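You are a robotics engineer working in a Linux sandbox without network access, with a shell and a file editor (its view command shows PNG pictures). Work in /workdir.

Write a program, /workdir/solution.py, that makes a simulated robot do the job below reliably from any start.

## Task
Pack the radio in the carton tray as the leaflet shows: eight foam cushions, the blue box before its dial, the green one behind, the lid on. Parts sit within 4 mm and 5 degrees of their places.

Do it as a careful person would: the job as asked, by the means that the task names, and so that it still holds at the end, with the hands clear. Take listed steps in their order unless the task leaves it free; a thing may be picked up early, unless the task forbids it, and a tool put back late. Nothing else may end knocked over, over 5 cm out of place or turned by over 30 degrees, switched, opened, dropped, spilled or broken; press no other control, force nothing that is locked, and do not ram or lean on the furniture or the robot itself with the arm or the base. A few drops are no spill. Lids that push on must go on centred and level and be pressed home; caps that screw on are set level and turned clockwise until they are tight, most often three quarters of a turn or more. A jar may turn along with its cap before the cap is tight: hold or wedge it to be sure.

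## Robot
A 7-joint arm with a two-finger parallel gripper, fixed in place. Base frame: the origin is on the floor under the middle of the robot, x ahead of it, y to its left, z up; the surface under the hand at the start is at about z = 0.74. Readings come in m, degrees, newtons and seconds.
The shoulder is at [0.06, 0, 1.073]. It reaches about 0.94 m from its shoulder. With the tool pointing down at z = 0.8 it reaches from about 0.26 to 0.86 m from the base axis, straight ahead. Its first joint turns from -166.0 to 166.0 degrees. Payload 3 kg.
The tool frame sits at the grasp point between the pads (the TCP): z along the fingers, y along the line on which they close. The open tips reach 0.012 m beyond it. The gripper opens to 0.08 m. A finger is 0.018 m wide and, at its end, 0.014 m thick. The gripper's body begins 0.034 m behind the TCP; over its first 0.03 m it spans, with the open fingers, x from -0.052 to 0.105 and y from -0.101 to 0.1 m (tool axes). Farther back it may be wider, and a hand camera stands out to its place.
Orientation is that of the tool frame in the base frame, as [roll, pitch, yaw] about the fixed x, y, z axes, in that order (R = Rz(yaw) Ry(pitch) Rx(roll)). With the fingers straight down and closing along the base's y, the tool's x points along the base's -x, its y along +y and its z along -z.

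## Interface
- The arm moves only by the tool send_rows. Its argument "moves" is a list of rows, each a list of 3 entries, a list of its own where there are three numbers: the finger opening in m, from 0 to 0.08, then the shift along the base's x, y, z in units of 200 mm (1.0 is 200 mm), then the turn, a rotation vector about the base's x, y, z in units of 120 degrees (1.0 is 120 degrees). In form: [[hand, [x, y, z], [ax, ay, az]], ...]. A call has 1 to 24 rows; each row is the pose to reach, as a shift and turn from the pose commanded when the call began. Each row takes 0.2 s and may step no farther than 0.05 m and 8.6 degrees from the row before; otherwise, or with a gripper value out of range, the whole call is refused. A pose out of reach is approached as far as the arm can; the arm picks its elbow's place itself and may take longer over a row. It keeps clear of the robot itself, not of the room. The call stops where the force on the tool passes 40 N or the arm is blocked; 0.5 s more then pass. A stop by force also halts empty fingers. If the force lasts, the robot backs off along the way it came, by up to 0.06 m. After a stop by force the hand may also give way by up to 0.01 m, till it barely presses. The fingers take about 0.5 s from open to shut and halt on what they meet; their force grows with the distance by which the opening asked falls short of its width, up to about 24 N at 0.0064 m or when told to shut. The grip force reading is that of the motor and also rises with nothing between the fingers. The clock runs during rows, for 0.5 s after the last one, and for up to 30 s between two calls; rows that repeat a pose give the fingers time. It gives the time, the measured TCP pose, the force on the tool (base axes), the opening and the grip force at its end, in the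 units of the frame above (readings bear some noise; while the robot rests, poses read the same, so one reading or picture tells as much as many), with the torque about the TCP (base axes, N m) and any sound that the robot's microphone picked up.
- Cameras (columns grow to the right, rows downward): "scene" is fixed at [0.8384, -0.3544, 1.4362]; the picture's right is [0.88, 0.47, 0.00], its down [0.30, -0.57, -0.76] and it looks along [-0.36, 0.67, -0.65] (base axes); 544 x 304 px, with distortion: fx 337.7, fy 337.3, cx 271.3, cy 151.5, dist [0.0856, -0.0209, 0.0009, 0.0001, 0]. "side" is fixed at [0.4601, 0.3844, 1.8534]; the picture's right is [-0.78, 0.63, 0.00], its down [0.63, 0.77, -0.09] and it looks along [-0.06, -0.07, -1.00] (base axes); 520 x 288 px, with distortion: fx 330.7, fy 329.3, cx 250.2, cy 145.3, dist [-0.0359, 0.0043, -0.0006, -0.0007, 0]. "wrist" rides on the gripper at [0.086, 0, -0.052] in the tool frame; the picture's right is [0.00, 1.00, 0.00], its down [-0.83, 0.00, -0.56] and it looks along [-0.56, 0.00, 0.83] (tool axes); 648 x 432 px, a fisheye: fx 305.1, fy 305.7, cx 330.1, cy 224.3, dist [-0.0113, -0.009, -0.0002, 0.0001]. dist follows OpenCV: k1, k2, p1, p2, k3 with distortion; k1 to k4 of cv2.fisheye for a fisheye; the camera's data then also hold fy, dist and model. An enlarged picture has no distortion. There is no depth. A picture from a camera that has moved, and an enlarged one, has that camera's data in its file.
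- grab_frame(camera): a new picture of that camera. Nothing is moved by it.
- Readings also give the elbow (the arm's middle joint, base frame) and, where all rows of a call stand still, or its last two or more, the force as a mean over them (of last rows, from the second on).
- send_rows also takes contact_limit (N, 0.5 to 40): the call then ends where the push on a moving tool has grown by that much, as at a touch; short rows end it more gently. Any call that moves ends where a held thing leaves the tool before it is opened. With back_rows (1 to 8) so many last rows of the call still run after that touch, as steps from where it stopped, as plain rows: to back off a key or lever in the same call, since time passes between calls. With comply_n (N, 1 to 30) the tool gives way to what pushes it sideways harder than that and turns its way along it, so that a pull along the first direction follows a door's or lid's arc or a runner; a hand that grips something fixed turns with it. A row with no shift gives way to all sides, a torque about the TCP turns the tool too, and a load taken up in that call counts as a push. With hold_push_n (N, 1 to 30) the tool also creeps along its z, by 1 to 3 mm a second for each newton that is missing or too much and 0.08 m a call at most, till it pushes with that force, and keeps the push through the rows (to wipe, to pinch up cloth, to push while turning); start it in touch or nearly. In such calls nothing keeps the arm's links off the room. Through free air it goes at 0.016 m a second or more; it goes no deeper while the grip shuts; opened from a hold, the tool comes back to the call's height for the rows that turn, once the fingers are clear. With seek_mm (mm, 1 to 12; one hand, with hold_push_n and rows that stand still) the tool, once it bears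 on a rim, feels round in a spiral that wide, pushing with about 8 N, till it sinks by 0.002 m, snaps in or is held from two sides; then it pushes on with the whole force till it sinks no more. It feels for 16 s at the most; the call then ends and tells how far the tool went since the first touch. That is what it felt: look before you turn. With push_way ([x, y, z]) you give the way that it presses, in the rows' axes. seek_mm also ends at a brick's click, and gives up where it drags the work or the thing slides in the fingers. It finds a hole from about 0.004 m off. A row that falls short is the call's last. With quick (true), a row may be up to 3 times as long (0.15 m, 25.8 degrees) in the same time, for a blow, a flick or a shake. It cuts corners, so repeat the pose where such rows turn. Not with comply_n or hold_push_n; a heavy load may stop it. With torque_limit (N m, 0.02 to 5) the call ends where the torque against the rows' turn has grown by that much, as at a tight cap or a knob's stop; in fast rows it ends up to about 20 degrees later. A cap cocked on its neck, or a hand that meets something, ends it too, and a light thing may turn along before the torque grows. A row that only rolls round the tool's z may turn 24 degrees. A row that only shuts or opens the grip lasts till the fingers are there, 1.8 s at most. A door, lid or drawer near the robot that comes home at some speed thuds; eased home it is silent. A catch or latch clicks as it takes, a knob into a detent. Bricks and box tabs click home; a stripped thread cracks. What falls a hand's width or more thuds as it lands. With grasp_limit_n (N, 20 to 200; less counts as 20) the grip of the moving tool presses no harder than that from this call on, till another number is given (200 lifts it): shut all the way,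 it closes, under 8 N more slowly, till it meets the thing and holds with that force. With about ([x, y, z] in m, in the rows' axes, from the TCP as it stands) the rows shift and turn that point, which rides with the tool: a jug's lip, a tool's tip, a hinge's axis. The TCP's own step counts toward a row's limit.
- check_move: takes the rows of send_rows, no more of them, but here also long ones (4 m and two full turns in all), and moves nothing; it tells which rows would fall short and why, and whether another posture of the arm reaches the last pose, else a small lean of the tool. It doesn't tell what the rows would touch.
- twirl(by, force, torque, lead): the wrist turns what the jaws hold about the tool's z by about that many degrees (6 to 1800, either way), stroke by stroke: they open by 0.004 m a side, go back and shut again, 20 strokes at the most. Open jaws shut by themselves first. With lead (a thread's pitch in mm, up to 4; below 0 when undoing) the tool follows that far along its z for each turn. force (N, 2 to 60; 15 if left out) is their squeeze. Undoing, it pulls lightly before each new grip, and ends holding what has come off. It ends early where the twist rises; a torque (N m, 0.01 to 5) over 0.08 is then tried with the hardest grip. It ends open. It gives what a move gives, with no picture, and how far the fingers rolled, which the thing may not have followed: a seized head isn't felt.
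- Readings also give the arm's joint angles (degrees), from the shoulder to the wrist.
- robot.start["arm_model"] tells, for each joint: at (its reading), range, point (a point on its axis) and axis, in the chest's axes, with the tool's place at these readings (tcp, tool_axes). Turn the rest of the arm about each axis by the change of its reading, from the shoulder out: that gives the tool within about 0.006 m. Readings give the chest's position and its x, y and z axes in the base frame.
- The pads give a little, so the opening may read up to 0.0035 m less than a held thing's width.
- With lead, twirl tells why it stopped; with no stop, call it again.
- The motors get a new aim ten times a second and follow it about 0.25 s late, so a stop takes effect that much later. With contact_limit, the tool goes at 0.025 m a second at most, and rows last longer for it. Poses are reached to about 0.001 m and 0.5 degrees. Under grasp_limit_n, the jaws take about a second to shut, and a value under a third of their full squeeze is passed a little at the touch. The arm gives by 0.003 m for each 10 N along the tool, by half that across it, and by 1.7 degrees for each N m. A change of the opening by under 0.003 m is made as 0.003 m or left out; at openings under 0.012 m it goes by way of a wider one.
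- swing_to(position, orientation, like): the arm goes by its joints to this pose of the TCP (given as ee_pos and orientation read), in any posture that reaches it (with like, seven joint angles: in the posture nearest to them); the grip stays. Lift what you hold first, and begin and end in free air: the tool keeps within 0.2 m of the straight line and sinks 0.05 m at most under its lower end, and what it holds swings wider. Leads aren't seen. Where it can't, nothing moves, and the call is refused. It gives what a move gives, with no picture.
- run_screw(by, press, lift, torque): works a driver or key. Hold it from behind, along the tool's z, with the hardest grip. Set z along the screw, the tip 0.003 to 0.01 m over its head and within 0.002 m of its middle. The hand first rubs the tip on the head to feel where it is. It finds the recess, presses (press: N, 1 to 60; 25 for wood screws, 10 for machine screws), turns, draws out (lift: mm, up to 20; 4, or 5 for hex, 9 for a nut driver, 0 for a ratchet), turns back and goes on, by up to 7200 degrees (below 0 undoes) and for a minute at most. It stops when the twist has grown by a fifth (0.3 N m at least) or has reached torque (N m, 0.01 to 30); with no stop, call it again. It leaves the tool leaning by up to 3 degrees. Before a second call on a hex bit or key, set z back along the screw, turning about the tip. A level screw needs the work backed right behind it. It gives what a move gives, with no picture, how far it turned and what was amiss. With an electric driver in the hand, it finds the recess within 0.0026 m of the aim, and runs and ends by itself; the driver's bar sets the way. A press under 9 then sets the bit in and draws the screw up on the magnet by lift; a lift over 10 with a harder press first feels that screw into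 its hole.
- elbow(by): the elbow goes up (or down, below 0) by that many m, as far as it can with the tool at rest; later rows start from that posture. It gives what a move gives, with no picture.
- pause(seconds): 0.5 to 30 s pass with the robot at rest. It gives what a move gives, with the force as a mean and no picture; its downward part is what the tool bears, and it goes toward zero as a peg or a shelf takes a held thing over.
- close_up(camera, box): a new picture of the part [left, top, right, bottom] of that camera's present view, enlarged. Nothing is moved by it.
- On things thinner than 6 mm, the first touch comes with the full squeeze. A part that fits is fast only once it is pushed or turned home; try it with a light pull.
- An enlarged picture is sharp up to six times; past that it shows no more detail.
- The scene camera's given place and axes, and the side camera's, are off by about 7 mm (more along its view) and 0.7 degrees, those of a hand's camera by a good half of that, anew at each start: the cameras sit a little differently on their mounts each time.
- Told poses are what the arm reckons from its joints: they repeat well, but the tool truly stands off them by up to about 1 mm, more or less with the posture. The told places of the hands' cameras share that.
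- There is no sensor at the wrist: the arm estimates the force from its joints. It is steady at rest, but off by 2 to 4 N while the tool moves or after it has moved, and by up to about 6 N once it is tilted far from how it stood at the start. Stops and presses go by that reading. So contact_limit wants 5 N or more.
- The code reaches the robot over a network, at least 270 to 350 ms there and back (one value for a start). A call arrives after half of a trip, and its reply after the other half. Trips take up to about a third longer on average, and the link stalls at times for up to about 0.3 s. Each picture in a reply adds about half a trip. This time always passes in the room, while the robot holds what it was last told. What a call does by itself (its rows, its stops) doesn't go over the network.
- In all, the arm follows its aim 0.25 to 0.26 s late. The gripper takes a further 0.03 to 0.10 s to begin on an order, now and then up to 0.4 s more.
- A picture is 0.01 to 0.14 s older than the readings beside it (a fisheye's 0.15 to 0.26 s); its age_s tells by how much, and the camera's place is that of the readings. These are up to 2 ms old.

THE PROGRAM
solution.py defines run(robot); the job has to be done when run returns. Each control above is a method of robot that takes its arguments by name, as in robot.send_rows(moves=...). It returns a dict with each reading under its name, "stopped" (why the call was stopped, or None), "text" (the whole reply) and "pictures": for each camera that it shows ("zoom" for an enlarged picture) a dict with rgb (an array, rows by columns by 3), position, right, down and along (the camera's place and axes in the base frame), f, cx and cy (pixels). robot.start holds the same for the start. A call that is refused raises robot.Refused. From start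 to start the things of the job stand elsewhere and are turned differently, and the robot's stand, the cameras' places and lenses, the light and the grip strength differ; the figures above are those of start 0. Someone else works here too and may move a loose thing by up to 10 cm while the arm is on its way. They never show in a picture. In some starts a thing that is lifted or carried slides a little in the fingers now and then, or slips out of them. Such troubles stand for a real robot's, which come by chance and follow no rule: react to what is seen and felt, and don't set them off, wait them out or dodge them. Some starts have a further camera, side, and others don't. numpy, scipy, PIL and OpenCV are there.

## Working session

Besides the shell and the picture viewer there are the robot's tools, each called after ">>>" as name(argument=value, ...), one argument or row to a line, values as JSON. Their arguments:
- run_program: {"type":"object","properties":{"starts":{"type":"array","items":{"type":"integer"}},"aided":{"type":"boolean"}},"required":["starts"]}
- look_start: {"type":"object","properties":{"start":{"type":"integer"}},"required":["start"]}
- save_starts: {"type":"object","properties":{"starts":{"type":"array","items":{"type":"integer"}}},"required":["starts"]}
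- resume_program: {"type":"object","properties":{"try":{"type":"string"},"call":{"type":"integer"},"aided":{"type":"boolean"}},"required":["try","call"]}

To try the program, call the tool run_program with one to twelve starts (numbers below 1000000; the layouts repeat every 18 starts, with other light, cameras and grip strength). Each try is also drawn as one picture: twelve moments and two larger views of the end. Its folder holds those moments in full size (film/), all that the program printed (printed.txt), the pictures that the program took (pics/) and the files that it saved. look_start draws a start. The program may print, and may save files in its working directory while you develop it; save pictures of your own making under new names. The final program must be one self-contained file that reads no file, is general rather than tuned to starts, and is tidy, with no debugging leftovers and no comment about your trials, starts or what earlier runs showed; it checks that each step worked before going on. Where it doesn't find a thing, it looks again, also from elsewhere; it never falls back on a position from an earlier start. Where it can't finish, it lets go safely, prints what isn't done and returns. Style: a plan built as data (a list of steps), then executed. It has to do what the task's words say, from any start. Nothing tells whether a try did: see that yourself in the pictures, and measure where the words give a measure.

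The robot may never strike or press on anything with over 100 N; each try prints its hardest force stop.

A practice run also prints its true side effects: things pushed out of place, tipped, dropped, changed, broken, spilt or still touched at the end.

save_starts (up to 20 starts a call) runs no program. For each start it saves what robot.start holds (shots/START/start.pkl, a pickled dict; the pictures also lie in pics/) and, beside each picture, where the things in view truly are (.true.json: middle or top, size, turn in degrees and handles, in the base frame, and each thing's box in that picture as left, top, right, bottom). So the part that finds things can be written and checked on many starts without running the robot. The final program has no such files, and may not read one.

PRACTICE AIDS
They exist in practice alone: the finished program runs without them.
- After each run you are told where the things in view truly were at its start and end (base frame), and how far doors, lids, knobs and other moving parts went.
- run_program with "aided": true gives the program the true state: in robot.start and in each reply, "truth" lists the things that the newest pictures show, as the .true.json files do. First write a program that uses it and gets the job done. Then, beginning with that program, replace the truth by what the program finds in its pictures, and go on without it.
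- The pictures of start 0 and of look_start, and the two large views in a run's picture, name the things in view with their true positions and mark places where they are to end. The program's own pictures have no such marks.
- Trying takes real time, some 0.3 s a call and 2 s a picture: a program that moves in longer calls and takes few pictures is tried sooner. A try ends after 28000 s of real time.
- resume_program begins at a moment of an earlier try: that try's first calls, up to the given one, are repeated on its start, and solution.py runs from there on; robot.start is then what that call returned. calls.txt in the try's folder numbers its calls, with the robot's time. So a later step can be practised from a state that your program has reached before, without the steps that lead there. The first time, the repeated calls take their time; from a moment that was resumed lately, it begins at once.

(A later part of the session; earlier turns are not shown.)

```bash
cd /workdir; mkdir -p v; python3 -c "
import pickle,cv2,numpy as np,json
for s in range(18):
    d=pickle.load(open(f'shots/{s}/start.pkl','rb'))
    print(s,d['ee_pos'],d['orientation'],d['joint angles'],d['chest position'],{c:(p['rgb'].shape,np.round(p['position'],2).tolist(),p['f'],p['model']) for c,p in d['pictures'].items()})
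    t={}
    for c in d['pictures']:
        for i,x in enumerate(json.load(open(f'shots/{s}/pics/000_{c}.true.json'))['things']):
            t[(x['name'],tuple(x['centre']))]=x
    for x in t.values(): print('    ',x['name'],x['centre'],x['size'],x['yaw'],x['tilt'],x['foot_top_z'],{k:v for k,v in x.items() if k not in ('name','centre','size','yaw','tilt','foot_top_z','box')})
" > v/all.txt; head -c 28000 v/all.txt
```

```text
0 [0.3939, 0.3671, 1.0516] [-179.9, 0.0, -180.0] [47.7, -7.4, 0.0, 130.2, 0.0, 57.4, 47.7] [0.0, -0.0002, 1.073] {'scene': ((304, 544, 3), [0.84, -0.35, 1.44], 337.7, 'radial'), 'wrist': ((432, 648, 3), [0.31, 0.37, 1.1], 305.1, 'fisheye'), 'side': ((288, 520, 3), [0.46, 0.38, 1.85], 330.7, 'radial')}
     shallow carton tray [0.51, 0.381, 0.757] [0.204, 0.154, 0.034] 83.0 0 [0.74, 0.774] {}
     foam cushion cap [0.125, 0.545, 0.777] [0.056, 0.056, 0.056] -43.0 0 [0.749, 0.805] {}
     foam cushion cap [0.192, 0.483, 0.777] [0.056, 0.056, 0.056] 47.0 0 [0.749, 0.805] {}
     foam cushion cap [0.26, 0.421, 0.777] [0.056, 0.056, 0.056] 137.0 0 [0.749, 0.805] {}
     foam cushion cap [0.328, 0.494, 0.777] [0.056, 0.056, 0.056] -133.0 0 [0.749, 0.805] {}
     foam cushion cap [0.26, 0.556, 0.777] [0.056, 0.056, 0.056] 179.0 90 [0.749, 0.805] {}
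     foam cushion cap [0.193, 0.619, 0.777] [0.056, 0.056, 0.056] -87.0 90 [0.749, 0.805] {}
     foam cushion cap [0.328, 0.63, 0.777] [0.056, 0.056, 0.056] 5.0 90 [0.749, 0.805] {}
     foam cushion cap [0.396, 0.567, 0.777] [0.056, 0.056, 0.056] 91.0 90 [0.749, 0.805] {}
     red table radio [0.565, 0.143, 0.802] [0.16, 0.11, 0.106] 37.0 0 [0.749, 0.855] {}
     blue lead box [0.682, 0.042, 0.811] [0.076, 0.015, 0.12] 44.0 0 [0.751, 0.871] {}
     green aerial box [0.712, 0.01, 0.811] [0.076, 0.015, 0.12] 44.0 0 [0.751, 0.871] {}
     carton lid with a handle [0.757, 0.224, 0.773] [0.207, 0.157, 0.048] -46.0 0 [0.749, 0.797] {}
     board for foam cushions [0.274, 0.571, 0.744] [0.26, 0.33, 0.009] -43.0 0 [0.74, 0.749] {}
     leaflet for the packed radio [0.694, 0.586, 0.873] [0.42, 0.193, 0.265] -46.0 0 [0.74, 1.005] {}
1 [0.4, 0.2747, 1.0321] [180.0, 0.0, -180.0] [38.8, -16.3, 0.2, 142.5, 0.0, 53.8, 38.9] [-0.0001, -0.0001, 1.0732] {'scene': ((304, 544, 3), [0.54, -0.69, 1.67], 402.4, 'radial'), 'wrist': ((432, 648, 3), [0.31, 0.27, 1.08], 305.1, 'fisheye'), 'side': ((288, 520, 3), [0.5, 0.28, 1.87], 264.7, 'radial')}
     shallow carton tray [0.516, 0.423, 0.757] [0.204, 0.154, 0.034] -25.0 0 [0.74, 0.774] {}
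     foam cushion cap [0.172, 0.629, 0.777] [0.056, 0.056, 0.056] -44.0 0 [0.749, 0.805] {}
     foam cushion cap [0.238, 0.565, 0.777] [0.056, 0.056, 0.056] 46.0 0 [0.749, 0.805] {}
     foam cushion cap [0.305, 0.501, 0.777] [0.056, 0.056, 0.056] 136.0 0 [0.749, 0.805] {}
     foam cushion cap [0.374, 0.573, 0.777] [0.056, 0.056, 0.056] -134.0 0 [0.749, 0.805] {}
     foam cushion cap [0.308, 0.637, 0.777] [0.056, 0.056, 0.056] 178.0 90 [0.749, 0.805] {}
     foam cushion cap [0.241, 0.701, 0.777] [0.056, 0.056, 0.056] -88.0 90 [0.749, 0.805] {}
     foam cushion cap [0.377, 0.709, 0.777] [0.056, 0.056, 0.056] 4.0 90 [0.749, 0.805] {}
     foam cushion cap [0.443, 0.645, 0.777] [0.056, 0.056, 0.056] 90.0 90 [0.749, 0.805] {}
     red table radio [0.623, 0.172, 0.802] [0.16, 0.11, 0.106] -7.0 0 [0.749, 0.855] {}
     blue lead box [0.715, 0.074, 0.811] [0.076, 0.015, 0.12] 40.0 0 [0.751, 0.871] {}
     green aerial box [0.743, 0.041, 0.811] [0.076, 0.015, 0.12] 40.0 0 [0.751, 0.871] {}
     carton lid with a handle [0.802, 0.251, 0.773] [0.207, 0.157, 0.048] -50.0 0 [0.749, 0.797] {}
2 [0.4843, -0.1301, 1.0249] [180.0, -0.1, 180.0] [8.8, -15.9, -25.3, 141.7, -8.4, 53.2, -10.6] [0.0001, 0.0001, 1.073] {'scene': ((304, 544, 3), [-0.38, 0.26, 1.86], 402.4, 'radial'), 'wrist': ((432, 648, 3), [0.4, -0.13, 1.08], 305.1, 'fisheye'), 'side': ((288, 520, 3), [0.52, -0.12, 1.8], 291.5, 'radial')}
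     shallow carton tray [0.655, 0.389, 0.757] [0.204, 0.154, 0.034] -29.0 0 [0.74, 0.774] {}
     foam cushion cap [0.236, 0.566, 0.777] [0.056, 0.056, 0.056] -48.0 0 [0.749, 0.805] {}
     foam cushion cap [0.298, 0.498, 0.777] [0.056, 0.056, 0.056] 42.0 0 [0.749, 0.805] {}
     foam cushion cap [0.36, 0.43, 0.777] [0.056, 0.056, 0.056] 132.0 0 [0.749, 0.805] {}
     foam cushion cap [0.434, 0.497, 0.777] [0.056, 0.056, 0.056] -138.0 0 [0.749, 0.805] {}
     foam cushion cap [0.372, 0.565, 0.777] [0.056, 0.056, 0.056] 174.0 90 [0.749, 0.805] {}
     foam cushion cap [0.31, 0.633, 0.777] [0.056, 0.056, 0.056] -92.0 90 [0.749, 0.805] {}
     foam cushion cap [0.445, 0.633, 0.777] [0.056, 0.056, 0.056] 0.0 90 [0.749, 0.805] {}
     foam cushion cap [0.507, 0.565, 0.777] [0.056, 0.056, 0.056] 87.0 90 [0.749, 0.805] {}
     red table radio [0.693, 0.085, 0.802] [0.16, 0.11, 0.106] -11.0 0 [0.749, 0.855] {}
     blue lead box [0.794, -0.016, 0.811] [0.076, 0.015, 0.12] 43.0 0 [0.751, 0.871] {}
     green aerial box [0.824, -0.049, 0.811] [0.076, 0.015, 0.12] 43.0 0 [0.751, 0.871] {}
     carton lid with a handle [0.873, 0.164, 0.773] [0.207, 0.157, 0.048] -47.0 0 [0.749, 0.797] {}
3 [0.129, 0.376, 0.999] [-180.0, -0.1, -180.0] [79.7, -23.3, -0.1, 154.4, 0.0, 49.0, 79.6] [0.0001, -0.0002, 1.0732] {'scene': ((304, 544, 3), [0.51, -0.48, 1.88], 402.4, 'radial'), 'wrist': ((432, 648, 3), [0.04, 0.38, 1.05], 305.1, 'fisheye'), 'side': ((288, 520, 3), [0.26, 0.33, 1.87], 387.4, 'radial')}
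     shallow carton tray [0.475, 0.514, 0.757] [0.204, 0.154, 0.034] -111.0 0 [0.74, 0.774] {}
     foam cushion cap [0.078, 0.685, 0.777] [0.056, 0.056, 0.056] -50.0 0 [0.749, 0.805] {}
     foam cushion cap [0.138, 0.615, 0.777] [0.056, 0.056, 0.056] 40.0 0 [0.749, 0.805] {}
     foam cushion cap [0.198, 0.545, 0.777] [0.056, 0.056, 0.056] 130.0 0 [0.749, 0.805] {}
     foam cushion cap [0.274, 0.61, 0.777] [0.056, 0.056, 0.056] -140.0 0 [0.749, 0.805] {}
     foam cushion cap [0.214, 0.68, 0.777] [0.056, 0.056, 0.056] 172.0 90 [0.749, 0.805] {}
     foam cushion cap [0.154, 0.75, 0.777] [0.056, 0.056, 0.056] -94.0 90 [0.749, 0.805] {}
     foam cushion cap [0.29, 0.745, 0.777] [0.056, 0.056, 0.056] -2.0 90 [0.749, 0.805] {}
     foam cushion cap [0.35, 0.675, 0.777] [0.056, 0.056, 0.056] 85.0 90 [0.749, 0.805] {}
     red table radio [0.582, 0.209, 0.802] [0.16, 0.11, 0.106] 107.0 0 [0.749, 0.855] {}
     blue lead box [0.686, 0.113, 0.811] [0.076, 0.015, 0.12] 45.0 0 [0.751, 0.871] {}
     green aerial box [0.717, 0.082, 0.811] [0.076, 0.015, 0.12] 45.0 0 [0.751, 0.871] {}
     carton lid with a handle [0.757, 0.297, 0.773] [0.207, 0.157, 0.048] -45.0 0 [0.749, 0.797] {}
     board for foam cushions [0.229, 0.693, 0.744] [0.26, 0.33, 0.009] -50.0 0 [0.74, 0.749] {}
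4 [0.2117, 0.4898, 1.0389] [-180.0, 0.0, 179.9] [71.6, -3.9, 1.2, 128.2, 0.1, 55.7, 72.9] [-0.0, 0.0001, 1.073] {'scene': ((304, 544, 3), [0.57, -0.66, 1.77], 402.4, 'radial'), 'wrist': ((432, 648, 3), [0.13, 0.49, 1.09], 305.1, 'fisheye'), 'side': ((288, 520, 3), [0.41, 0.13, 1.87], 328.4, 'radial')}
     shallow carton tray [0.579, 0.498, 0.757] [0.204, 0.154, 0.034] -44.0 0 [0.74, 0.774] {}
     foam cushion cap [0.188, 0.628, 0.777] [0.056, 0.056, 0.056] -41.0 0 [0.749, 0.805] {}
     foam cushion cap [0.257, 0.568, 0.777] [0.056, 0.056, 0.056] 49.0 0 [0.749, 0.805] {}
     foam cushion cap [0.326, 0.507, 0.777] [0.056, 0.056, 0.056] 139.0 0 [0.749, 0.805] {}
     foam cushion cap [0.392, 0.582, 0.777] [0.056, 0.056, 0.056] -131.0 0 [0.749, 0.805] {}
     foam cushion cap [0.323, 0.643, 0.777] [0.056, 0.056, 0.056] -179.0 90 [0.749, 0.805] {}
     foam cushion cap [0.254, 0.703, 0.777] [0.056, 0.056, 0.056] -85.0 90 [0.749, 0.805] {}
     foam cushion cap [0.389, 0.718, 0.777] [0.056, 0.056, 0.056] 7.0 90 [0.749, 0.805] {}
     foam cushion cap [0.458, 0.657, 0.777] [0.056, 0.056, 0.056] 93.0 90 [0.749, 0.805] {}
     red table radio [0.681, 0.18, 0.802] [0.16, 0.11, 0.106] 132.0 0 [0.749, 0.855] {}
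     blue lead box [0.76, 0.109, 0.811] [0.076, 0.015, 0.12] 47.0 0 [0.751, 0.871] {}
     green aerial box [0.792, 0.079, 0.811] [0.076, 0.015, 0.12] 47.0 0 [0.751, 0.871] {}
     carton lid with a handle [0.859, 0.262, 0.773] [0.207, 0.157, 0.048] -26.0 0 [0.749, 0.797] {}
     board for foam cushions [0.336, 0.658, 0.744] [0.26, 0.33, 0.009] -41.0 0 [0.74, 0.749] {}
5 [0.5144, 0.2211, 0.997] [180.0, 0.0, 180.0] [25.7, -1.9, 0.2, 132.5, 0.0, 49.4, 26.0] [-0.0001, -0.0001, 1.073] {'scene': ((304, 544, 3), [0.71, -0.52, 1.36], 325.2, 'radial'), 'wrist': ((432, 648, 3), [0.43, 0.22, 1.05], 305.1, 'fisheye'), 'side': ((288, 520, 3), [0.22, 0.21, 1.79], 267.4, 'radial')}
     shallow carton tray [0.569, 0.313, 0.757] [0.204, 0.154, 0.034] -24.0 0 [0.74, 0.774] {}
     foam cushion cap [0.176, 0.44, 0.777] [0.056, 0.056, 0.056] -35.0 0 [0.749, 0.805] {}
     foam cushion cap [0.251, 0.387, 0.777] [0.056, 0.056, 0.056] 55.0 0 [0.749, 0.805] {}
     foam cushion cap [0.326, 0.334, 0.777] [0.056, 0.056, 0.056] 145.0 0 [0.749, 0.805] {}
     foam cushion cap [0.384, 0.416, 0.777] [0.056, 0.056, 0.056] -125.0 0 [0.749, 0.805] {}
     foam cushion cap [0.308, 0.469, 0.777] [0.056, 0.056, 0.056] -173.0 90 [0.749, 0.805] {}
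     foam cushion cap [0.233, 0.522, 0.777] [0.056, 0.056, 0.056] -79.0 90 [0.749, 0.805] {}
     foam cushion cap [0.366, 0.55, 0.777] [0.056, 0.056, 0.056] 13.0 90 [0.749, 0.805] {}
     foam cushion cap [0.441, 0.498, 0.777] [0.056, 0.056, 0.056] 99.0 90 [0.749, 0.805] {}
     red table radio [0.6, 0.021, 0.802] [0.16, 0.11, 0.106] -45.0 0 [0.749, 0.855] {}
     blue lead box [0.684, -0.062, 0.811] [0.076, 0.015, 0.12] 45.0 0 [0.751, 0.871] {}
     green aerial box [0.715, -0.093, 0.811] [0.076, 0.015, 0.12] 45.0 0 [0.751, 0.871] {}
     carton lid with a handle [0.754, 0.122, 0.773] [0.207, 0.157, 0.048] -45.0 0 [0.749, 0.797] {}
     board for the radio [0.708, 0.062, 0.755] [0.26, 0.33, 0.031] -45.0 0 [0.74, 0.771] {}
     leaflet for the packed radio [0.74, 0.5, 0.873] [0.42, 0.193, 0.265] -44.0 0 [0.74, 1.005] {}
     board for foam cushions [0.32, 0.485, 0.744] [0.26, 0.33, 0.009] -35.0 0 [0.74, 0.749] {}
6 [0.1168, 0.4256, 1.0383] [-180.0, 0.0, 179.9] [75.2, -18.3, 7.0, 143.3, 2.7, 54.9, 80.3] [-0.0, -0.0, 1.0732] {'scene': ((304, 544, 3), [0.55, -0.27, 1.67], 285.4, 'radial'), 'wrist': ((432, 648, 3), [0.03, 0.43, 1.09], 305.1, 'fisheye'), 'side': ((288, 520, 3), [0.24, -0.1, 2.16], 387.4, 'radial')}
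     shallow carton tray [0.46, 0.366, 0.757] [0.204, 0.154, 0.034] -88.0 0 [0.74, 0.774] {}
     foam cushion cap [0.093, 0.628, 0.777] [0.056, 0.056, 0.056] -49.0 0 [0.749, 0.805] {}
     foam cushion cap [0.153, 0.559, 0.777] [0.056, 0.056, 0.056] 41.0 0 [0.749, 0.805] {}
     foam cushion cap [0.213, 0.49, 0.777] [0.056, 0.056, 0.056] 131.0 0 [0.749, 0.805] {}
     foam cushion cap [0.289, 0.555, 0.777] [0.056, 0.056, 0.056] -139.0 0 [0.749, 0.805] {}
     foam cushion cap [0.228, 0.625, 0.777] [0.056, 0.056, 0.056] 173.0 90 [0.749, 0.805] {}
     foam cushion cap [0.168, 0.694, 0.777] [0.056, 0.056, 0.056] -93.0 90 [0.749, 0.805] {}
     foam cushion cap [0.304, 0.69, 0.777] [0.056, 0.056, 0.056] -1.0 90 [0.749, 0.805] {}
     foam cushion cap [0.364, 0.621, 0.777] [0.056, 0.056, 0.056] 85.0 90 [0.749, 0.805] {}
     red table radio [0.59, 0.133, 0.802] [0.16, 0.11, 0.106] -61.0 0 [0.749, 0.855] {}
     blue lead box [0.677, 0.034, 0.811] [0.076, 0.015, 0.12] 39.0 0 [0.751, 0.871] {}
     green aerial box [0.704, 0.0, 0.811] [0.076, 0.015, 0.12] 39.0 0 [0.751, 0.871] {}
     carton lid with a handle [0.766, 0.21, 0.773] [0.207, 0.157, 0.048] -51.0 0 [0.749, 0.797] {}
     board for foam cushions [0.243, 0.638, 0.744] [0.26, 0.33, 0.009] -49.0 0 [0.74, 0.749] {}
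7 [0.5112, -0.1138, 1.074] [-180.0, -0.1, -180.0] [0.2, -14.5, -13.6, 133.8, -3.9, 60.5, -11.1] [-0.0, -0.0, 1.073] {'scene': ((304, 544, 3), [-0.29, 0.41, 1.4], 379.5, 'radial'), 'wrist': ((432, 648, 3), [0.42, -0.11, 1.13], 305.1, 'fisheye'), 'side': ((288, 520, 3), [0.49, 0.03, 1.87], 323.1, 'radial')}
     shallow carton tray [0.612, 0.395, 0.757] [0.204, 0.154, 0.034] 29.0 0 [0.74, 0.774] {}
     foam cushion cap [0.258, 0.552, 0.777] [0.056, 0.056, 0.056] -37.0 0 [0.749, 0.805] {}
     foam cushion cap [0.332, 0.496, 0.777] [0.056, 0.056, 0.056] 53.0 0 [0.749, 0.805] {}
     foam cushion cap [0.405, 0.441, 0.777] [0.056, 0.056, 0.056] 143.0 0 [0.749, 0.805] {}
     foam cushion cap [0.465, 0.52, 0.777] [0.056, 0.056, 0.056] -127.0 0 [0.749, 0.805] {}
     foam cushion cap [0.392, 0.576, 0.777] [0.056, 0.056, 0.056] -175.0 90 [0.749, 0.805] {}
     foam cushion cap [0.319, 0.631, 0.777] [0.056, 0.056, 0.056] -81.0 90 [0.749, 0.805] {}
     foam cushion cap [0.452, 0.655, 0.777] [0.056, 0.056, 0.056] 11.0 90 [0.749, 0.805] {}
     foam cushion cap [0.526, 0.6, 0.777] [0.056, 0.056, 0.056] 97.0 90 [0.749, 0.805] {}
     red table radio [0.766, 0.1, 0.802] [0.16, 0.11, 0.106] -50.0 0 [0.749, 0.855] {}
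     blue lead box [0.842, 0.01, 0.811] [0.076, 0.015, 0.12] 40.0 0 [0.751, 0.871] {}
     green aerial box [0.87, -0.024, 0.811] [0.076, 0.015, 0.12] 40.0 0 [0.751, 0.871] {}
     carton lid with a handle [0.927, 0.187, 0.773] [0.207, 0.157, 0.048] -50.0 0 [0.749, 0.797] {}
8 [0.1131, 0.3952, 1.0378] [180.0, 0.0, -179.9] [77.3, -23.9, 4.9, 148.5, 2.4, 55.3, 80.3] [-0.0001, -0.0, 1.073] {'scene': ((304, 544, 3), [0.84, -0.69, 1.66], 402.4, 'radial'), 'wrist': ((432, 648, 3), [0.03, 0.39, 1.09], 305.1, 'fisheye'), 'side': ((288, 520, 3), [0.2, 0.25, 1.87], 343.7, 'radial')}
     shallow carton tray [0.523, 0.368, 0.757] [0.204, 0.154, 0.034] 124.0 0 [0.74, 0.774] {}
     foam cushion cap [0.054, 0.572, 0.777] [0.056, 0.056, 0.056] -41.0 0 [0.749, 0.805] {}
     foam cushion cap [0.123, 0.511, 0.777] [0.056, 0.056, 0.056] 49.0 0 [0.749, 0.805] {}
     foam cushion cap [0.192, 0.451, 0.777] [0.056, 0.056, 0.056] 139.0 0 [0.749, 0.805] {}
     foam cushion cap [0.258, 0.526, 0.777] [0.056, 0.056, 0.056] -131.0 0 [0.749, 0.805] {}
     foam cushion cap [0.189, 0.587, 0.777] [0.056, 0.056, 0.056] -179.0 90 [0.749, 0.805] {}
     foam cushion cap [0.119, 0.647, 0.777] [0.056, 0.056, 0.056] -85.0 90 [0.749, 0.805] {}
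     foam cushion cap [0.254, 0.662, 0.777] [0.056, 0.056, 0.056] 7.0 90 [0.749, 0.805] {}
     foam cushion cap [0.324, 0.601, 0.777] [0.056, 0.056, 0.056] 93.0 90 [0.749, 0.805] {}
     red table radio [0.566, 0.09, 0.802] [0.16, 0.11, 0.106] -50.0 0 [0.749, 0.855] {}
     blue lead box [0.642, 0.0, 0.811] [0.076, 0.015, 0.12] 40.0 0 [0.751, 0.871] {}
     green aerial box [0.671, -0.034, 0.811] [0.076, 0.015, 0.12] 40.0 0 [0.751, 0.871] {}
     carton lid with a handle [0.729, 0.177, 0.773] [0.207, 0.157, 0.048] -50.0 0 [0.749, 0.797] {}
     board for foam cushions [0.202, 0.602, 0.744] [0.26, 0.33, 0.009] -41.0 0 [0.74, 0.749] {}
9 [0.5221, -0.095, 0.9861] [180.0, 0.0, -179.9] [27.2, -8.0, -38.7, 139.4, -6.8, 47.0, -6.7] [-0.0002, -0.0001, 1.073] {'scene': ((304, 544, 3), [0.92, -0.49, 1.39], 344.0, 'radial'), 'wrist': ((432, 648, 3), [0.44, -0.1, 1.04], 305.1, 'fisheye'), 'side': ((288, 520, 3), [0.3, 0.25, 1.84], 304.8, 'radial')}
     shallow carton tray [0.617, 0.341, 0.757] [0.204, 0.154, 0.034] 50.0 0 [0.74, 0.774] {}
     foam cushion cap [0.291, 0.523, 0.777] [0.056, 0.056, 0.056] -38.0 0 [0.749, 0.805] {}
     foam cushion cap [0.363, 0.466, 0.777] [0.056, 0.056, 0.056] 52.0 0 [0.749, 0.805] {}
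     foam cushion cap [0.436, 0.409, 0.777] [0.056, 0.056, 0.056] 142.0 0 [0.749, 0.805] {}
     foam cushion cap [0.497, 0.488, 0.777] [0.056, 0.056, 0.056] -128.0 0 [0.749, 0.805] {}
     foam cushion cap [0.425, 0.544, 0.777] [0.056, 0.056, 0.056] -176.0 90 [0.749, 0.805] {}
     foam cushion cap [0.353, 0.601, 0.777] [0.056, 0.056, 0.056] -82.0 90 [0.749, 0.805] {}
     foam cushion cap [0.487, 0.623, 0.777] [0.056, 0.056, 0.056] 10.0 90 [0.749, 0.805] {}
     foam cushion cap [0.559, 0.566, 0.777] [0.056, 0.056, 0.056] 96.0 90 [0.749, 0.805] {}
     red table radio [0.745, 0.13, 0.802] [0.16, 0.11, 0.106] 107.0 0 [0.749, 0.855] {}
     blue lead box [0.832, 0.012, 0.811] [0.076, 0.015, 0.12] 38.0 0 [0.751, 0.871] {}
     green aerial box [0.86, -0.022, 0.811] [0.076, 0.015, 0.12] 38.0 0 [0.751, 0.871] {}
     carton lid with a handle [0.924, 0.187, 0.773] [0.207, 0.157, 0.048] -52.0 0 [0.749, 0.797] {}
10 [0.2149, 0.3422, 1.0885] [-180.0, 0.0, -180.0] [64.9, -31.5, 0.7, 146.8, 0.4, 64.7, 65.3] [0.0, -0.0, 1.0728] {'scene': ((304, 544, 3), [0.86, -0.3, 1.58], 280.1, 'radial'), 'wrist': ((432, 648, 3), [0.13, 0.34, 1.14], 305.1, 'fisheye'), 'side': ((288, 520, 3), [0.66, 0.22, 1.84], 261.2, 'radial')}
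     shallow carton tray [0.6, 0.341, 0.757] [0.204, 0.154, 0.034] 85.0 0 [0.74, 0.774] {}
     foam cushion cap [0.239, 0.523, 0.777] [0.056, 0.056, 0.056] -49.0 0 [0.749, 0.805] {}
     foam cushion cap [0.3, 0.454, 0.777] [0.056, 0.056, 0.056] 41.0 0 [0.749, 0.805] {}
     foam cushion cap [0.36, 0.385, 0.777] [0.056, 0.056, 0.056] 131.0 0 [0.749, 0.805] {}
     foam cushion cap [0.435, 0.45, 0.777] [0.056, 0.056, 0.056] -139.0 0 [0.749, 0.805] {}
     foam cushion cap [0.375, 0.52, 0.777] [0.056, 0.056, 0.056] 173.0 90 [0.749, 0.805] {}
     foam cushion cap [0.315, 0.589, 0.777] [0.056, 0.056, 0.056] -93.0 90 [0.749, 0.805] {}
     foam cushion cap [0.45, 0.585, 0.777] [0.056, 0.056, 0.056] -1.0 90 [0.749, 0.805] {}
     foam cushion cap [0.511, 0.516, 0.777] [0.056, 0.056, 0.056] 85.0 90 [0.749, 0.805] {}
     red table radio [0.677, 0.095, 0.802] [0.16, 0.11, 0.106] -124.0 0 [0.749, 0.855] {}
     blue lead box [0.792, 0.007, 0.811] [0.076, 0.015, 0.12] 45.0 0 [0.751, 0.871] {}
     green aerial box [0.823, -0.024, 0.811] [0.076, 0.015, 0.12] 45.0 0 [0.751, 0.871] {}
     carton lid with a handle [0.863, 0.191, 0.773] [0.207, 0.157, 0.048] -45.0 0 [0.749, 0.797] {}
     board for foam cushions [0.39, 0.533, 0.744] [0.26, 0.33, 0.009] -49.0 0 [0.74, 0.749] {}
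11 [0.2084, 0.3439, 1.0238] [179.9, 0.1, 180.0] [65.4, -27.4, 1.2, 153.7, 0.7, 53.5, 66.1] [0.0001, -0.0002, 1.0731] {'scene': ((304, 544, 3), [0.66, -0.19, 1.63], 284.8, 'radial'), 'wrist': ((432, 648, 3), [0.12, 0.34, 1.08], 305.1, 'fisheye'), 'side': ((288, 520, 3), [0.26, 0.32, 1.88], 374.7, 'radial')}
     shallow carton tray [0.46, 0.465, 0.757] [0.204, 0.154, 0.034] 106.0 0 [0.74, 0.774] {}
     foam cushion cap [0.087, 0.666, 0.777] [0.056, 0.056, 0.056] -35.0 0 [0.749, 0.805] {}
     foam cushion cap [0.162, 0.613, 0.777] [0.056, 0.056, 0.056] 55.0 0 [0.749, 0.805] {}
     foam cushion cap [0.237, 0.56, 0.777] [0.056, 0.056, 0.056] 145.0 0 [0.749, 0.805] {}
     foam cushion cap [0.295, 0.642, 0.777] [0.056, 0.056, 0.056] -125.0 0 [0.749, 0.805] {}
     foam cushion cap [0.22, 0.695, 0.777] [0.056, 0.056, 0.056] -173.0 90 [0.749, 0.805] {}
     foam cushion cap [0.145, 0.747, 0.777] [0.056, 0.056, 0.056] -79.0 90 [0.749, 0.805] {}
     foam cushion cap [0.277, 0.776, 0.777] [0.056, 0.056, 0.056] 13.0 90 [0.749, 0.805] {}
     foam cushion cap [0.353, 0.723, 0.777] [0.056, 0.056, 0.056] 99.0 90 [0.749, 0.805] {}
     red table radio [0.595, 0.21, 0.802] [0.16, 0.11, 0.106] -54.0 0 [0.749, 0.855] {}
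     blue lead box [0.665, 0.115, 0.811] [0.076, 0.015, 0.12] 36.0 0 [0.751, 0.871] {}
     green aerial box [0.692, 0.079, 0.811] [0.076, 0.015, 0.12] 36.0 0 [0.751, 0.871] {}
     carton lid with a handle [0.763, 0.286, 0.773] [0.207, 0.157, 0.048] -54.0 0 [0.749, 0.797] {}
12 [0.2318, 0.4036, 1.0354] [179.9, 0.0, 179.9] [66.5, -16.3, 0.4, 142.1, 0.2, 54.1, 66.9] [-0.0001, -0.0001, 1.0732] {'scene': ((304, 544, 3), [0.82, -0.46, 1.45], 318.4, 'radial'), 'wrist': ((432, 648, 3), [0.15, 0.4, 1.09], 305.1, 'fisheye'), 'side': ((288, 520, 3), [0.62, 0.5, 1.85], 360.4, 'radial')}
     shallow carton tray [0.493, 0.34, 0.757] [0.204, 0.154, 0.034] -48.0 0 [0.74, 0.774] {}
     foam cushion cap [0.128, 0.546, 0.777] [0.056, 0.056, 0.056] -59.0 0 [0.749, 0.805] {}
     foam cushion cap [0.176, 0.468, 0.777] [0.056, 0.056, 0.056] 31.0 0 [0.749, 0.805] {}
     foam cushion cap [0.224, 0.389, 0.777] [0.056, 0.056, 0.056] 121.0 0 [0.749, 0.805] {}
     foam cushion cap [0.31, 0.441, 0.777] [0.056, 0.056, 0.056] -149.0 0 [0.749, 0.805] {}
     foam cushion cap [0.262, 0.52, 0.777] [0.056, 0.056, 0.056] 163.0 90 [0.749, 0.805] {}
     foam cushion cap [0.214, 0.598, 0.777] [0.056, 0.056, 0.056] -103.0 90 [0.749, 0.805] {}
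     foam cushion cap [0.347, 0.572, 0.777] [0.056, 0.056, 0.056] -11.0 90 [0.749, 0.805] {}
     foam cushion cap [0.395, 0.493, 0.777] [0.056, 0.056, 0.056] 76.0 90 [0.749, 0.805] {}
     red table radio [0.601, 0.068, 0.802] [0.16, 0.11, 0.106] -55.0 0 [0.749, 0.855] {}
     blue lead box [0.668, -0.029, 0.811] [0.076, 0.015, 0.12] 35.0 0 [0.751, 0.871] {}
     green aerial box [0.693, -0.066, 0.811] [0.076, 0.015, 0.12] 35.0 0 [0.751, 0.871] {}
     carton lid with a handle [0.771, 0.139, 0.773] [0.207, 0.157, 0.048] -55.0 0 [0.749, 0.797] {}
     board for foam cushions [0.279, 0.53, 0.744] [0.26, 0.33, 0.009] -59.0 0 [0.74, 0.749] {}
13 [0.2295, 0.4088, 0.9962] [-180.0, 0.0, -180.0] [66.6, -12.2, 0.9, 144.2, 0.2, 47.9, 67.3] [-0.0002, 0.0, 1.0731] {'scene': ((304, 544, 3), [0.57, -0.37, 1.56], 338.8, 'radial'), 'wrist': ((432, 648, 3), [0.14, 0.41, 1.05], 305.1, 'fisheye'), 'side': ((288, 520, 3), [-0.01, 0.3, 2.15], 383.2, 'radial')}
     shallow carton tray [0.537, 0.369, 0.757] [0.204, 0.154, 0.034] 61.0 0 [0.74, 0.774] {}
     foam cushion cap [0.102, 0.6, 0.777] [0.056, 0.056, 0.056] -43.0 0 [0.749, 0.805] {}
     foam cushion cap [0.17, 0.538, 0.777] [0.056, 0.056, 0.056] 47.0 0 [0.749, 0.805] {}
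     foam cushion cap [0.237, 0.475, 0.777] [0.056, 0.056, 0.056] 137.0 0 [0.749, 0.805] {}
     foam cushion cap [0.305, 0.548, 0.777] [0.056, 0.056, 0.056] -133.0 0 [0.749, 0.805] {}
     foam cushion cap [0.238, 0.611, 0.777] [0.056, 0.056, 0.056] 179.0 90 [0.749, 0.805] {}
     foam cushion cap [0.17, 0.674, 0.777] [0.056, 0.056, 0.056] -87.0 90 [0.749, 0.805] {}
     foam cushion cap [0.306, 0.684, 0.777] [0.056, 0.056, 0.056] 5.0 90 [0.749, 0.805] {}
     foam cushion cap [0.373, 0.622, 0.777] [0.056, 0.056, 0.056] 91.0 90 [0.749, 0.805] {}
     red table radio [0.593, 0.109, 0.802] [0.16, 0.11, 0.106] 125.0 0 [0.749, 0.855] {}
     blue lead box [0.695, 0.009, 0.811] [0.076, 0.015, 0.12] 44.0 0 [0.751, 0.871] {}
     green aerial box [0.725, -0.023, 0.811] [0.076, 0.015, 0.12] 44.0 0 [0.751, 0.871] {}
     carton lid with a handle [0.769, 0.191, 0.773] [0.207, 0.157, 0.048] -46.0 0 [0.749, 0.797] {}
     board for foam cushions [0.251, 0.626, 0.744] [0.26, 0.33, 0.009] -43.0 0 [0.74, 0.749] {}
14 [0.0932, 0.509, 0.9984] [179.9, -0.1, -179.9] [85.3, -1.3, 0.9, 131.6, 0.2, 49.6, 86.0] [0.0001, 0.0001, 1.0731] {'scene': ((304, 544, 3), [0.62, -0.19, 1.66], 275.5, 'radial'), 'wrist': ((432, 648, 3), [0.01, 0.51, 1.05], 305.1, 'fisheye'), 'side': ((288, 520, 3), [0.24, -0.07, 2.14], 387.4, 'radial')}
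     shallow carton tray [0.512, 0.435, 0.757] [0.204, 0.154, 0.034] 136.0 0 [0.74, 0.774] {}
     foam cushion cap [0.089, 0.585, 0.777] [0.056, 0.056, 0.056] -38.0 0 [0.749, 0.805] {}
     foam cushion cap [0.161, 0.528, 0.777] [0.056, 0.056, 0.056] 52.0 0 [0.749, 0.805] {}
     foam cushion cap [0.234, 0.472, 0.777] [0.056, 0.056, 0.056] 142.0 0 [0.749, 0.805] {}
     foam cushion cap [0.296, 0.55, 0.777] [0.056, 0.056, 0.056] -128.0 0 [0.749, 0.805] {}
     foam cushion cap [0.223, 0.607, 0.777] [0.056, 0.056, 0.056] -176.0 90 [0.749, 0.805] {}
     foam cushion cap [0.15, 0.664, 0.777] [0.056, 0.056, 0.056] -82.0 90 [0.749, 0.805] {}
     foam cushion cap [0.284, 0.686, 0.777] [0.056, 0.056, 0.056] 10.0 90 [0.749, 0.805] {}
     foam cushion cap [0.357, 0.629, 0.777] [0.056, 0.056, 0.056] 96.0 90 [0.749, 0.805] {}
     red table radio [0.571, 0.156, 0.802] [0.16, 0.11, 0.106] -50.0 0 [0.749, 0.855] {}
     blue lead box [0.647, 0.065, 0.811] [0.076, 0.015, 0.12] 40.0 0 [0.751, 0.871] {}
     green aerial box [0.676, 0.032, 0.811] [0.076, 0.015, 0.12] 40.0 0 [0.751, 0.871] {}
     carton lid with a handle [0.734, 0.243, 0.773] [0.207, 0.157, 0.048] -50.0 0 [0.749, 0.797] {}
     board for foam cushions [0.235, 0.623, 0.744] [0.26, 0.33, 0.009] -38.0 0 [0.74, 0.749] {}
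15 [0.4839, -0.0101, 1.013] [180.0, 0.0, -179.9] [-0.2, -17.0, -1.2, 146.3, -0.5, 50.7, -1.1] [0.0001, -0.0001, 1.0732] {'scene': ((304, 544, 3), [0.39, -0.77, 1.44], 295.2, 'radial'), 'wrist': ((432, 648, 3), [0.4, -0.01, 1.06], 305.1, 'fisheye'), 'side': ((288, 520, 3), [0.39, -0.03, 1.85], 354.5, 'radial')}
     shallow carton tray [0.718, 0.01, 0.757] [0.204, 0.154, 0.034] -72.0 0 [0.74, 0.774] {}
     foam cushion cap [0.599, 0.414, 0.777] [0.056, 0.056, 0.056] -89.0 0 [0.749, 0.805] {}
     foam cushion cap [0.601, 0.322, 0.777] [0.056, 0.056, 0.056] 1.0 0 [0.749, 0.805] {}
     foam cushion cap [0.602, 0.23, 0.777] [0.056, 0.056, 0.056] 91.0 0 [0.749, 0.805] {}
     foam cushion cap [0.702, 0.232, 0.777] [0.056, 0.056, 0.056] -179.0 0 [0.749, 0.805] {}
     foam cushion cap [0.701, 0.324, 0.777] [0.056, 0.056, 0.056] 133.0 90 [0.749, 0.805] {}
     foam cushion cap [0.699, 0.416, 0.777] [0.056, 0.056, 0.056] -133.0 90 [0.749, 0.805] {}
     foam cushion cap [0.801, 0.325, 0.777] [0.056, 0.056, 0.056] -41.0 90 [0.749, 0.805] {}
     foam cushion cap [0.802, 0.233, 0.777] [0.056, 0.056, 0.056] 45.0 90 [0.749, 0.805] {}
     red table radio [0.613, -0.24, 0.802] [0.16, 0.11, 0.106] 66.0 0 [0.749, 0.855] {}
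     blue lead box [0.607, -0.414, 0.811] [0.076, 0.015, 0.12] -2.0 0 [0.751, 0.871] {}
     green aerial box [0.606, -0.458, 0.811] [0.076, 0.015, 0.12] -2.0 0 [0.751, 0.871] {}
     carton lid with a handle [0.789, -0.34, 0.773] [0.207, 0.157, 0.048] -92.0 0 [0.749, 0.797] {}
16 [0.4305, 0.224, 1.086] [179.9, 0.0, 179.9] [30.0, -20.6, 1.1, 138.2, 0.5, 62.3, 30.9] [-0.0001, -0.0002, 1.073] {'scene': ((304, 544, 3), [0.8, -0.61, 1.77], 402.4, 'radial'), 'wrist': ((432, 648, 3), [0.34, 0.22, 1.14], 305.1, 'fisheye'), 'side': ((288, 520, 3), [0.59, 0.05, 1.8], 282.7, 'radial')}
     shallow carton tray [0.633, 0.4, 0.757] [0.204, 0.154, 0.034] -44.0 0 [0.74, 0.774] {}
     foam cushion cap [0.286, 0.572, 0.777] [0.056, 0.056, 0.056] -51.0 0 [0.749, 0.805] {}
     foam cushion cap [0.344, 0.5, 0.777] [0.056, 0.056, 0.056] 39.0 0 [0.749, 0.805] {}
     foam cushion cap [0.402, 0.429, 0.777] [0.056, 0.056, 0.056] 129.0 0 [0.749, 0.805] {}
     foam cushion cap [0.479, 0.492, 0.777] [0.056, 0.056, 0.056] -141.0 0 [0.749, 0.805] {}
     foam cushion cap [0.421, 0.564, 0.777] [0.056, 0.056, 0.056] 171.0 90 [0.749, 0.805] {}
     foam cushion cap [0.363, 0.635, 0.777] [0.056, 0.056, 0.056] -95.0 90 [0.749, 0.805] {}
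     foam cushion cap [0.499, 0.627, 0.777] [0.056, 0.056, 0.056] -3.0 90 [0.749, 0.805] {}
     foam cushion cap [0.557, 0.555, 0.777] [0.056, 0.056, 0.056] 83.0 90 [0.749, 0.805] {}
     red table radio [0.706, 0.138, 0.802] [0.16, 0.11, 0.106] -27.0 0 [0.749, 0.855] {}
     blue lead box [0.827, 0.042, 0.811] [0.076, 0.015, 0.12] 45.0 0 [0.751, 0.871] {}
     green aerial box [0.858, 0.011, 0.811] [0.076, 0.015, 0.12] 45.0 0 [0.751, 0.871] {}
     carton lid with a handle [0.898, 0.226, 0.773] [0.207, 0.157, 0.048] -45.0 0 [0.749, 0.797] {}
17 [0.1601, 0.4476, 1.0881] [180.0, 0.0, 180.0] [76.4, -16.0, 0.9, 133.6, 0.3, 62.5, 77.2] [0.0, 0.0, 1.0729] {'scene': ((304, 544, 3), [0.51, -0.21, 1.66], 299.6, 'radial'), 'wrist': ((432, 648, 3), [0.07, 0.45, 1.14], 305.1, 'fisheye'), 'side': ((288, 520, 3), [-0.08, 0.4, 2.15], 387.4, 'radial')}
     shallow carton tray [0.521, 0.489, 0.757] [0.204, 0.154, 0.034] -9.0 0 [0.74, 0.774] {}
     foam cushion cap [0.106, 0.692, 0.777] [0.056, 0.056, 0.056] -53.0 0 [0.749, 0.805] {}
     foam cushion cap [0.161, 0.618, 0.777] [0.056, 0.056, 0.056] 37.0 0 [0.749, 0.805] {}
     foam cushion cap [0.216, 0.545, 0.777] [0.056, 0.056, 0.056] 127.0 0 [0.749, 0.805] {}
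     foam cushion cap [0.296, 0.605, 0.777] [0.056, 0.056, 0.056] -143.0 0 [0.749, 0.805] {}
     foam cushion cap [0.241, 0.678, 0.777] [0.056, 0.056, 0.056] 169.0 90 [0.749, 0.805] {}
     foam cushion cap [0.186, 0.752, 0.777] [0.056, 0.056, 0.056] -97.0 90 [0.749, 0.805] {}
     foam cushion cap [0.321, 0.738, 0.777] [0.056, 0.056, 0.056] -5.0 90 [0.749, 0.805] {}
     foam cushion cap [0.376, 0.665, 0.777] [0.056, 0.056, 0.056] 81.0 90 [0.749, 0.805] {}
     red table radio [0.588, 0.209, 0.802] [0.16, 0.11, 0.106] -53.0 0 [0.749, 0.855] {}
     blue le
```

```bash
cd /workdir; python3 -c "
import cv2
for c in ['scene','wrist','side']:
    im=cv2.imread(f'shots/0/pics/000_{c}.png')
    cv2.imwrite(f'v/s0_{c}.png',cv2.resize(im,None,fx=2.5,fy=2.5,interpolation=cv2.INTER_CUBIC))
"
```

```text
(no output)
```

View /workdir/v/s0_wrist.png

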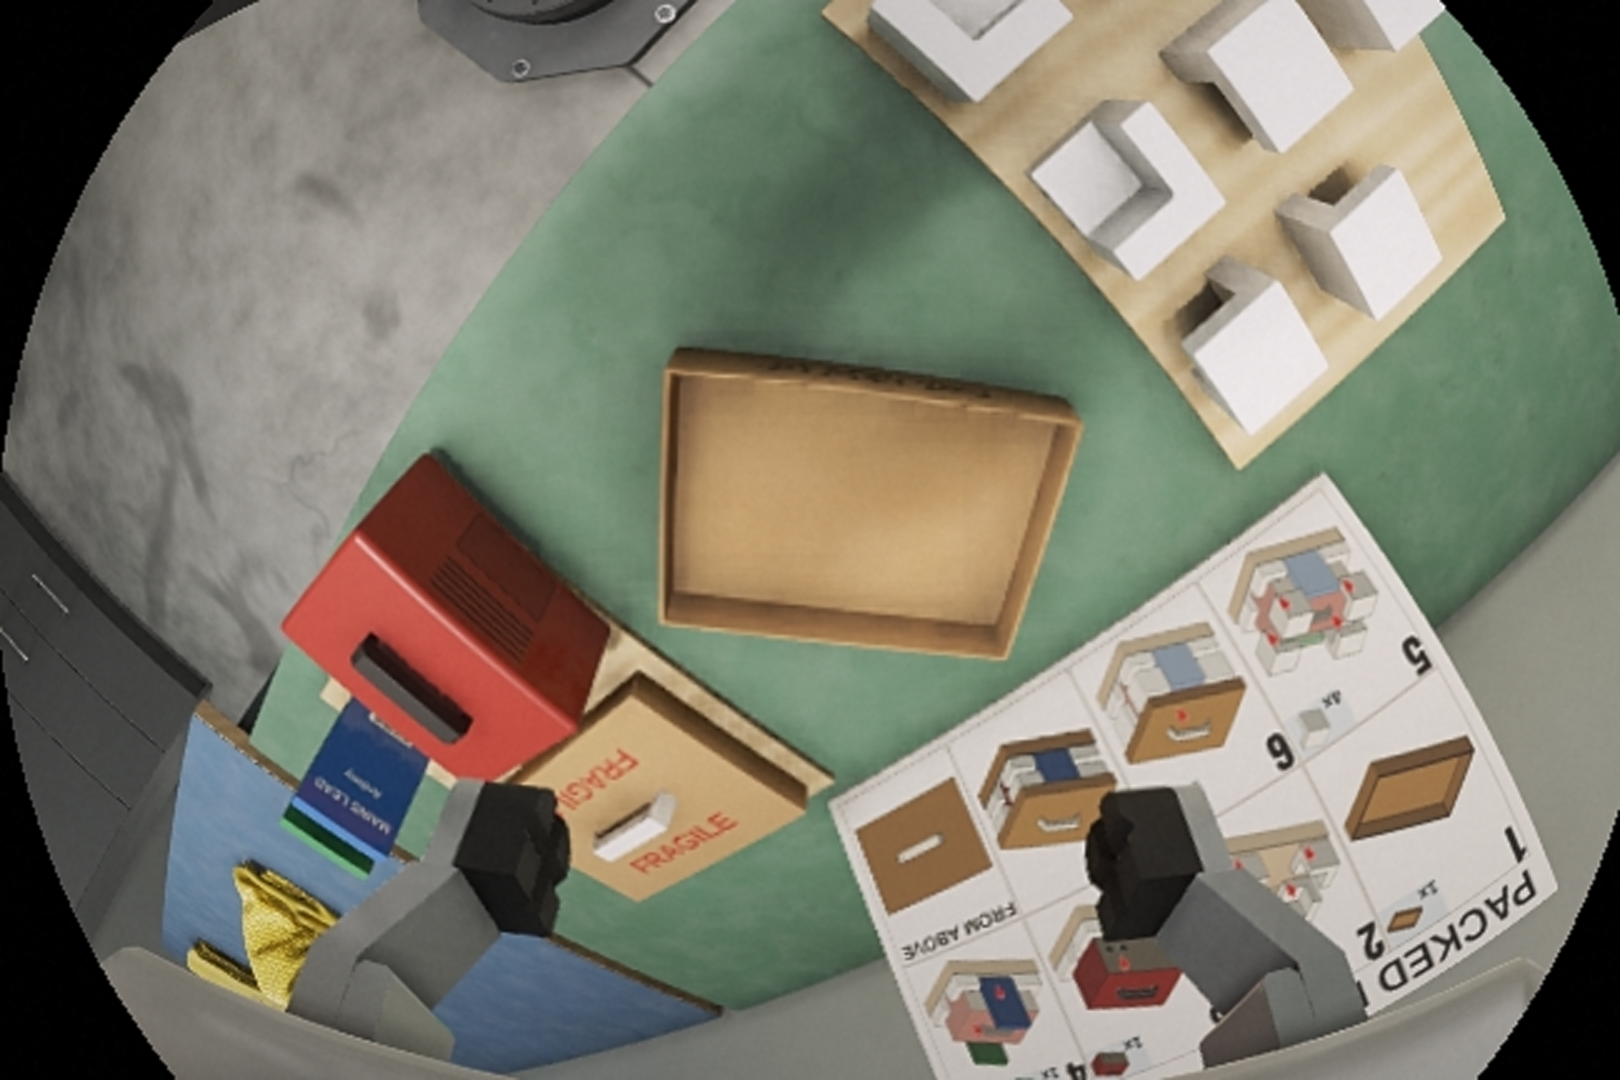

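View /workdir/v/s0_scene.png

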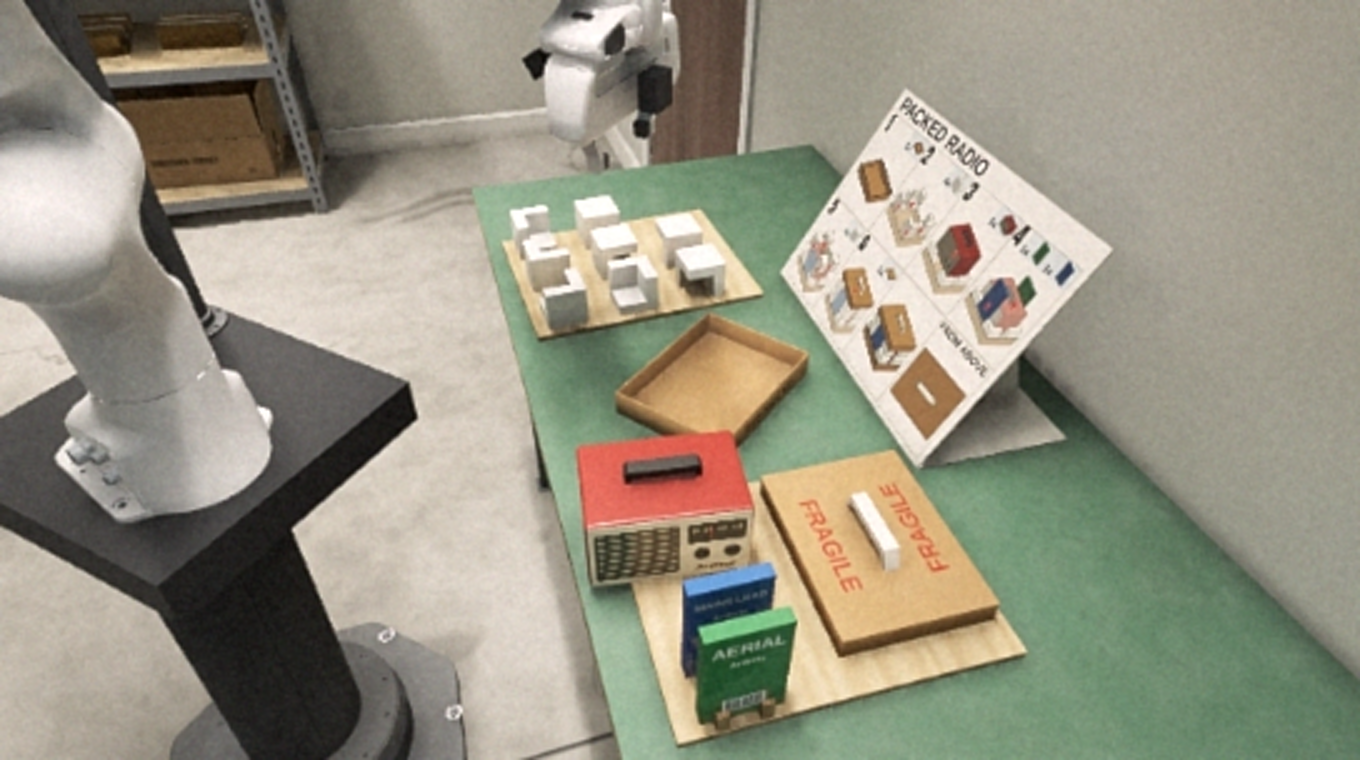

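```bash
cd /workdir; python3 -c "
import cv2,numpy as np
for c,n in [('scene',3),('wrist',3),('side',3)]:
    ims=[cv2.imread(f'shots/{s}/pics/000_{c}.png') for s in range(18)]
    for s,im in enumerate(ims): cv2.putText(im,str(s),(5,25),0,0.9,(0,255,255),2)
    if c=='wrist':
        for k in range(2):
            cv2.imwrite(f'v/m_{c}{k}.png',np.vstack([np.hstack(ims[9*k+i*3:9*k+i*3+3]) for i in range(3)]))
    else:
        cv2.imwrite(f'v/m_{c}.png',np.vstack([np.hstack(ims[i*3:i*3+3]) for i in range(6)]))
"
cat > solution.py <<'E'
import numpy as np
def run(robot):
    print(dir(robot))
    r=robot.close_up(camera='scene',box=[305,30,450,190])
    print(r['text']); print({k:(v if k!='rgb' else v.shape) for k,v in r['pictures']['zoom'].items()})
    r=robot.close_up(camera='scene',box=[310,85,380,150])
    r=robot.close_up(camera='scene',box=[360,80,430,145])
    r=robot.close_up(camera='scene',box=[195,70,310,140])
    r=robot.close_up(camera='scene',box=[220,165,420,300])
    r=robot.close_up(camera='wrist',box=[330,180,630,432])
    print(r['text']); print({k:(v if k!='rgb' else v.shape) for k,v in r['pictures']['zoom'].items()})
    r=robot.close_up(camera='wrist',box=[400,0,600,180])
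    print(r['text']); print({k:(v if k!='rgb' else v.shape) for k,v in r['pictures']['zoom'].items()})
    r=robot.grab_frame(camera='wrist')
    print(r['text']); print(r.keys())
    r=robot.send_rows(moves=[[0.08,[0,0,0.1],[0,0,0]],[0.08,[0,0,0.2],[0,0,0]]])
    print(r['text']); print(r.keys(), r['pictures'].keys())
    r=robot.check_move(moves=[[0.08,[0,0,0.1],[0,0,0]],[0.08,[3,0,0.2],[0,0,0]]])
    print(r['text']); print({k:v for k,v in r.items() if k!='pictures'})
    r=robot.pause(seconds=0.5)
    print(r['text']); print({k:v for k,v in r.items() if k!='pictures'})
E
```

```text
(no output)
```

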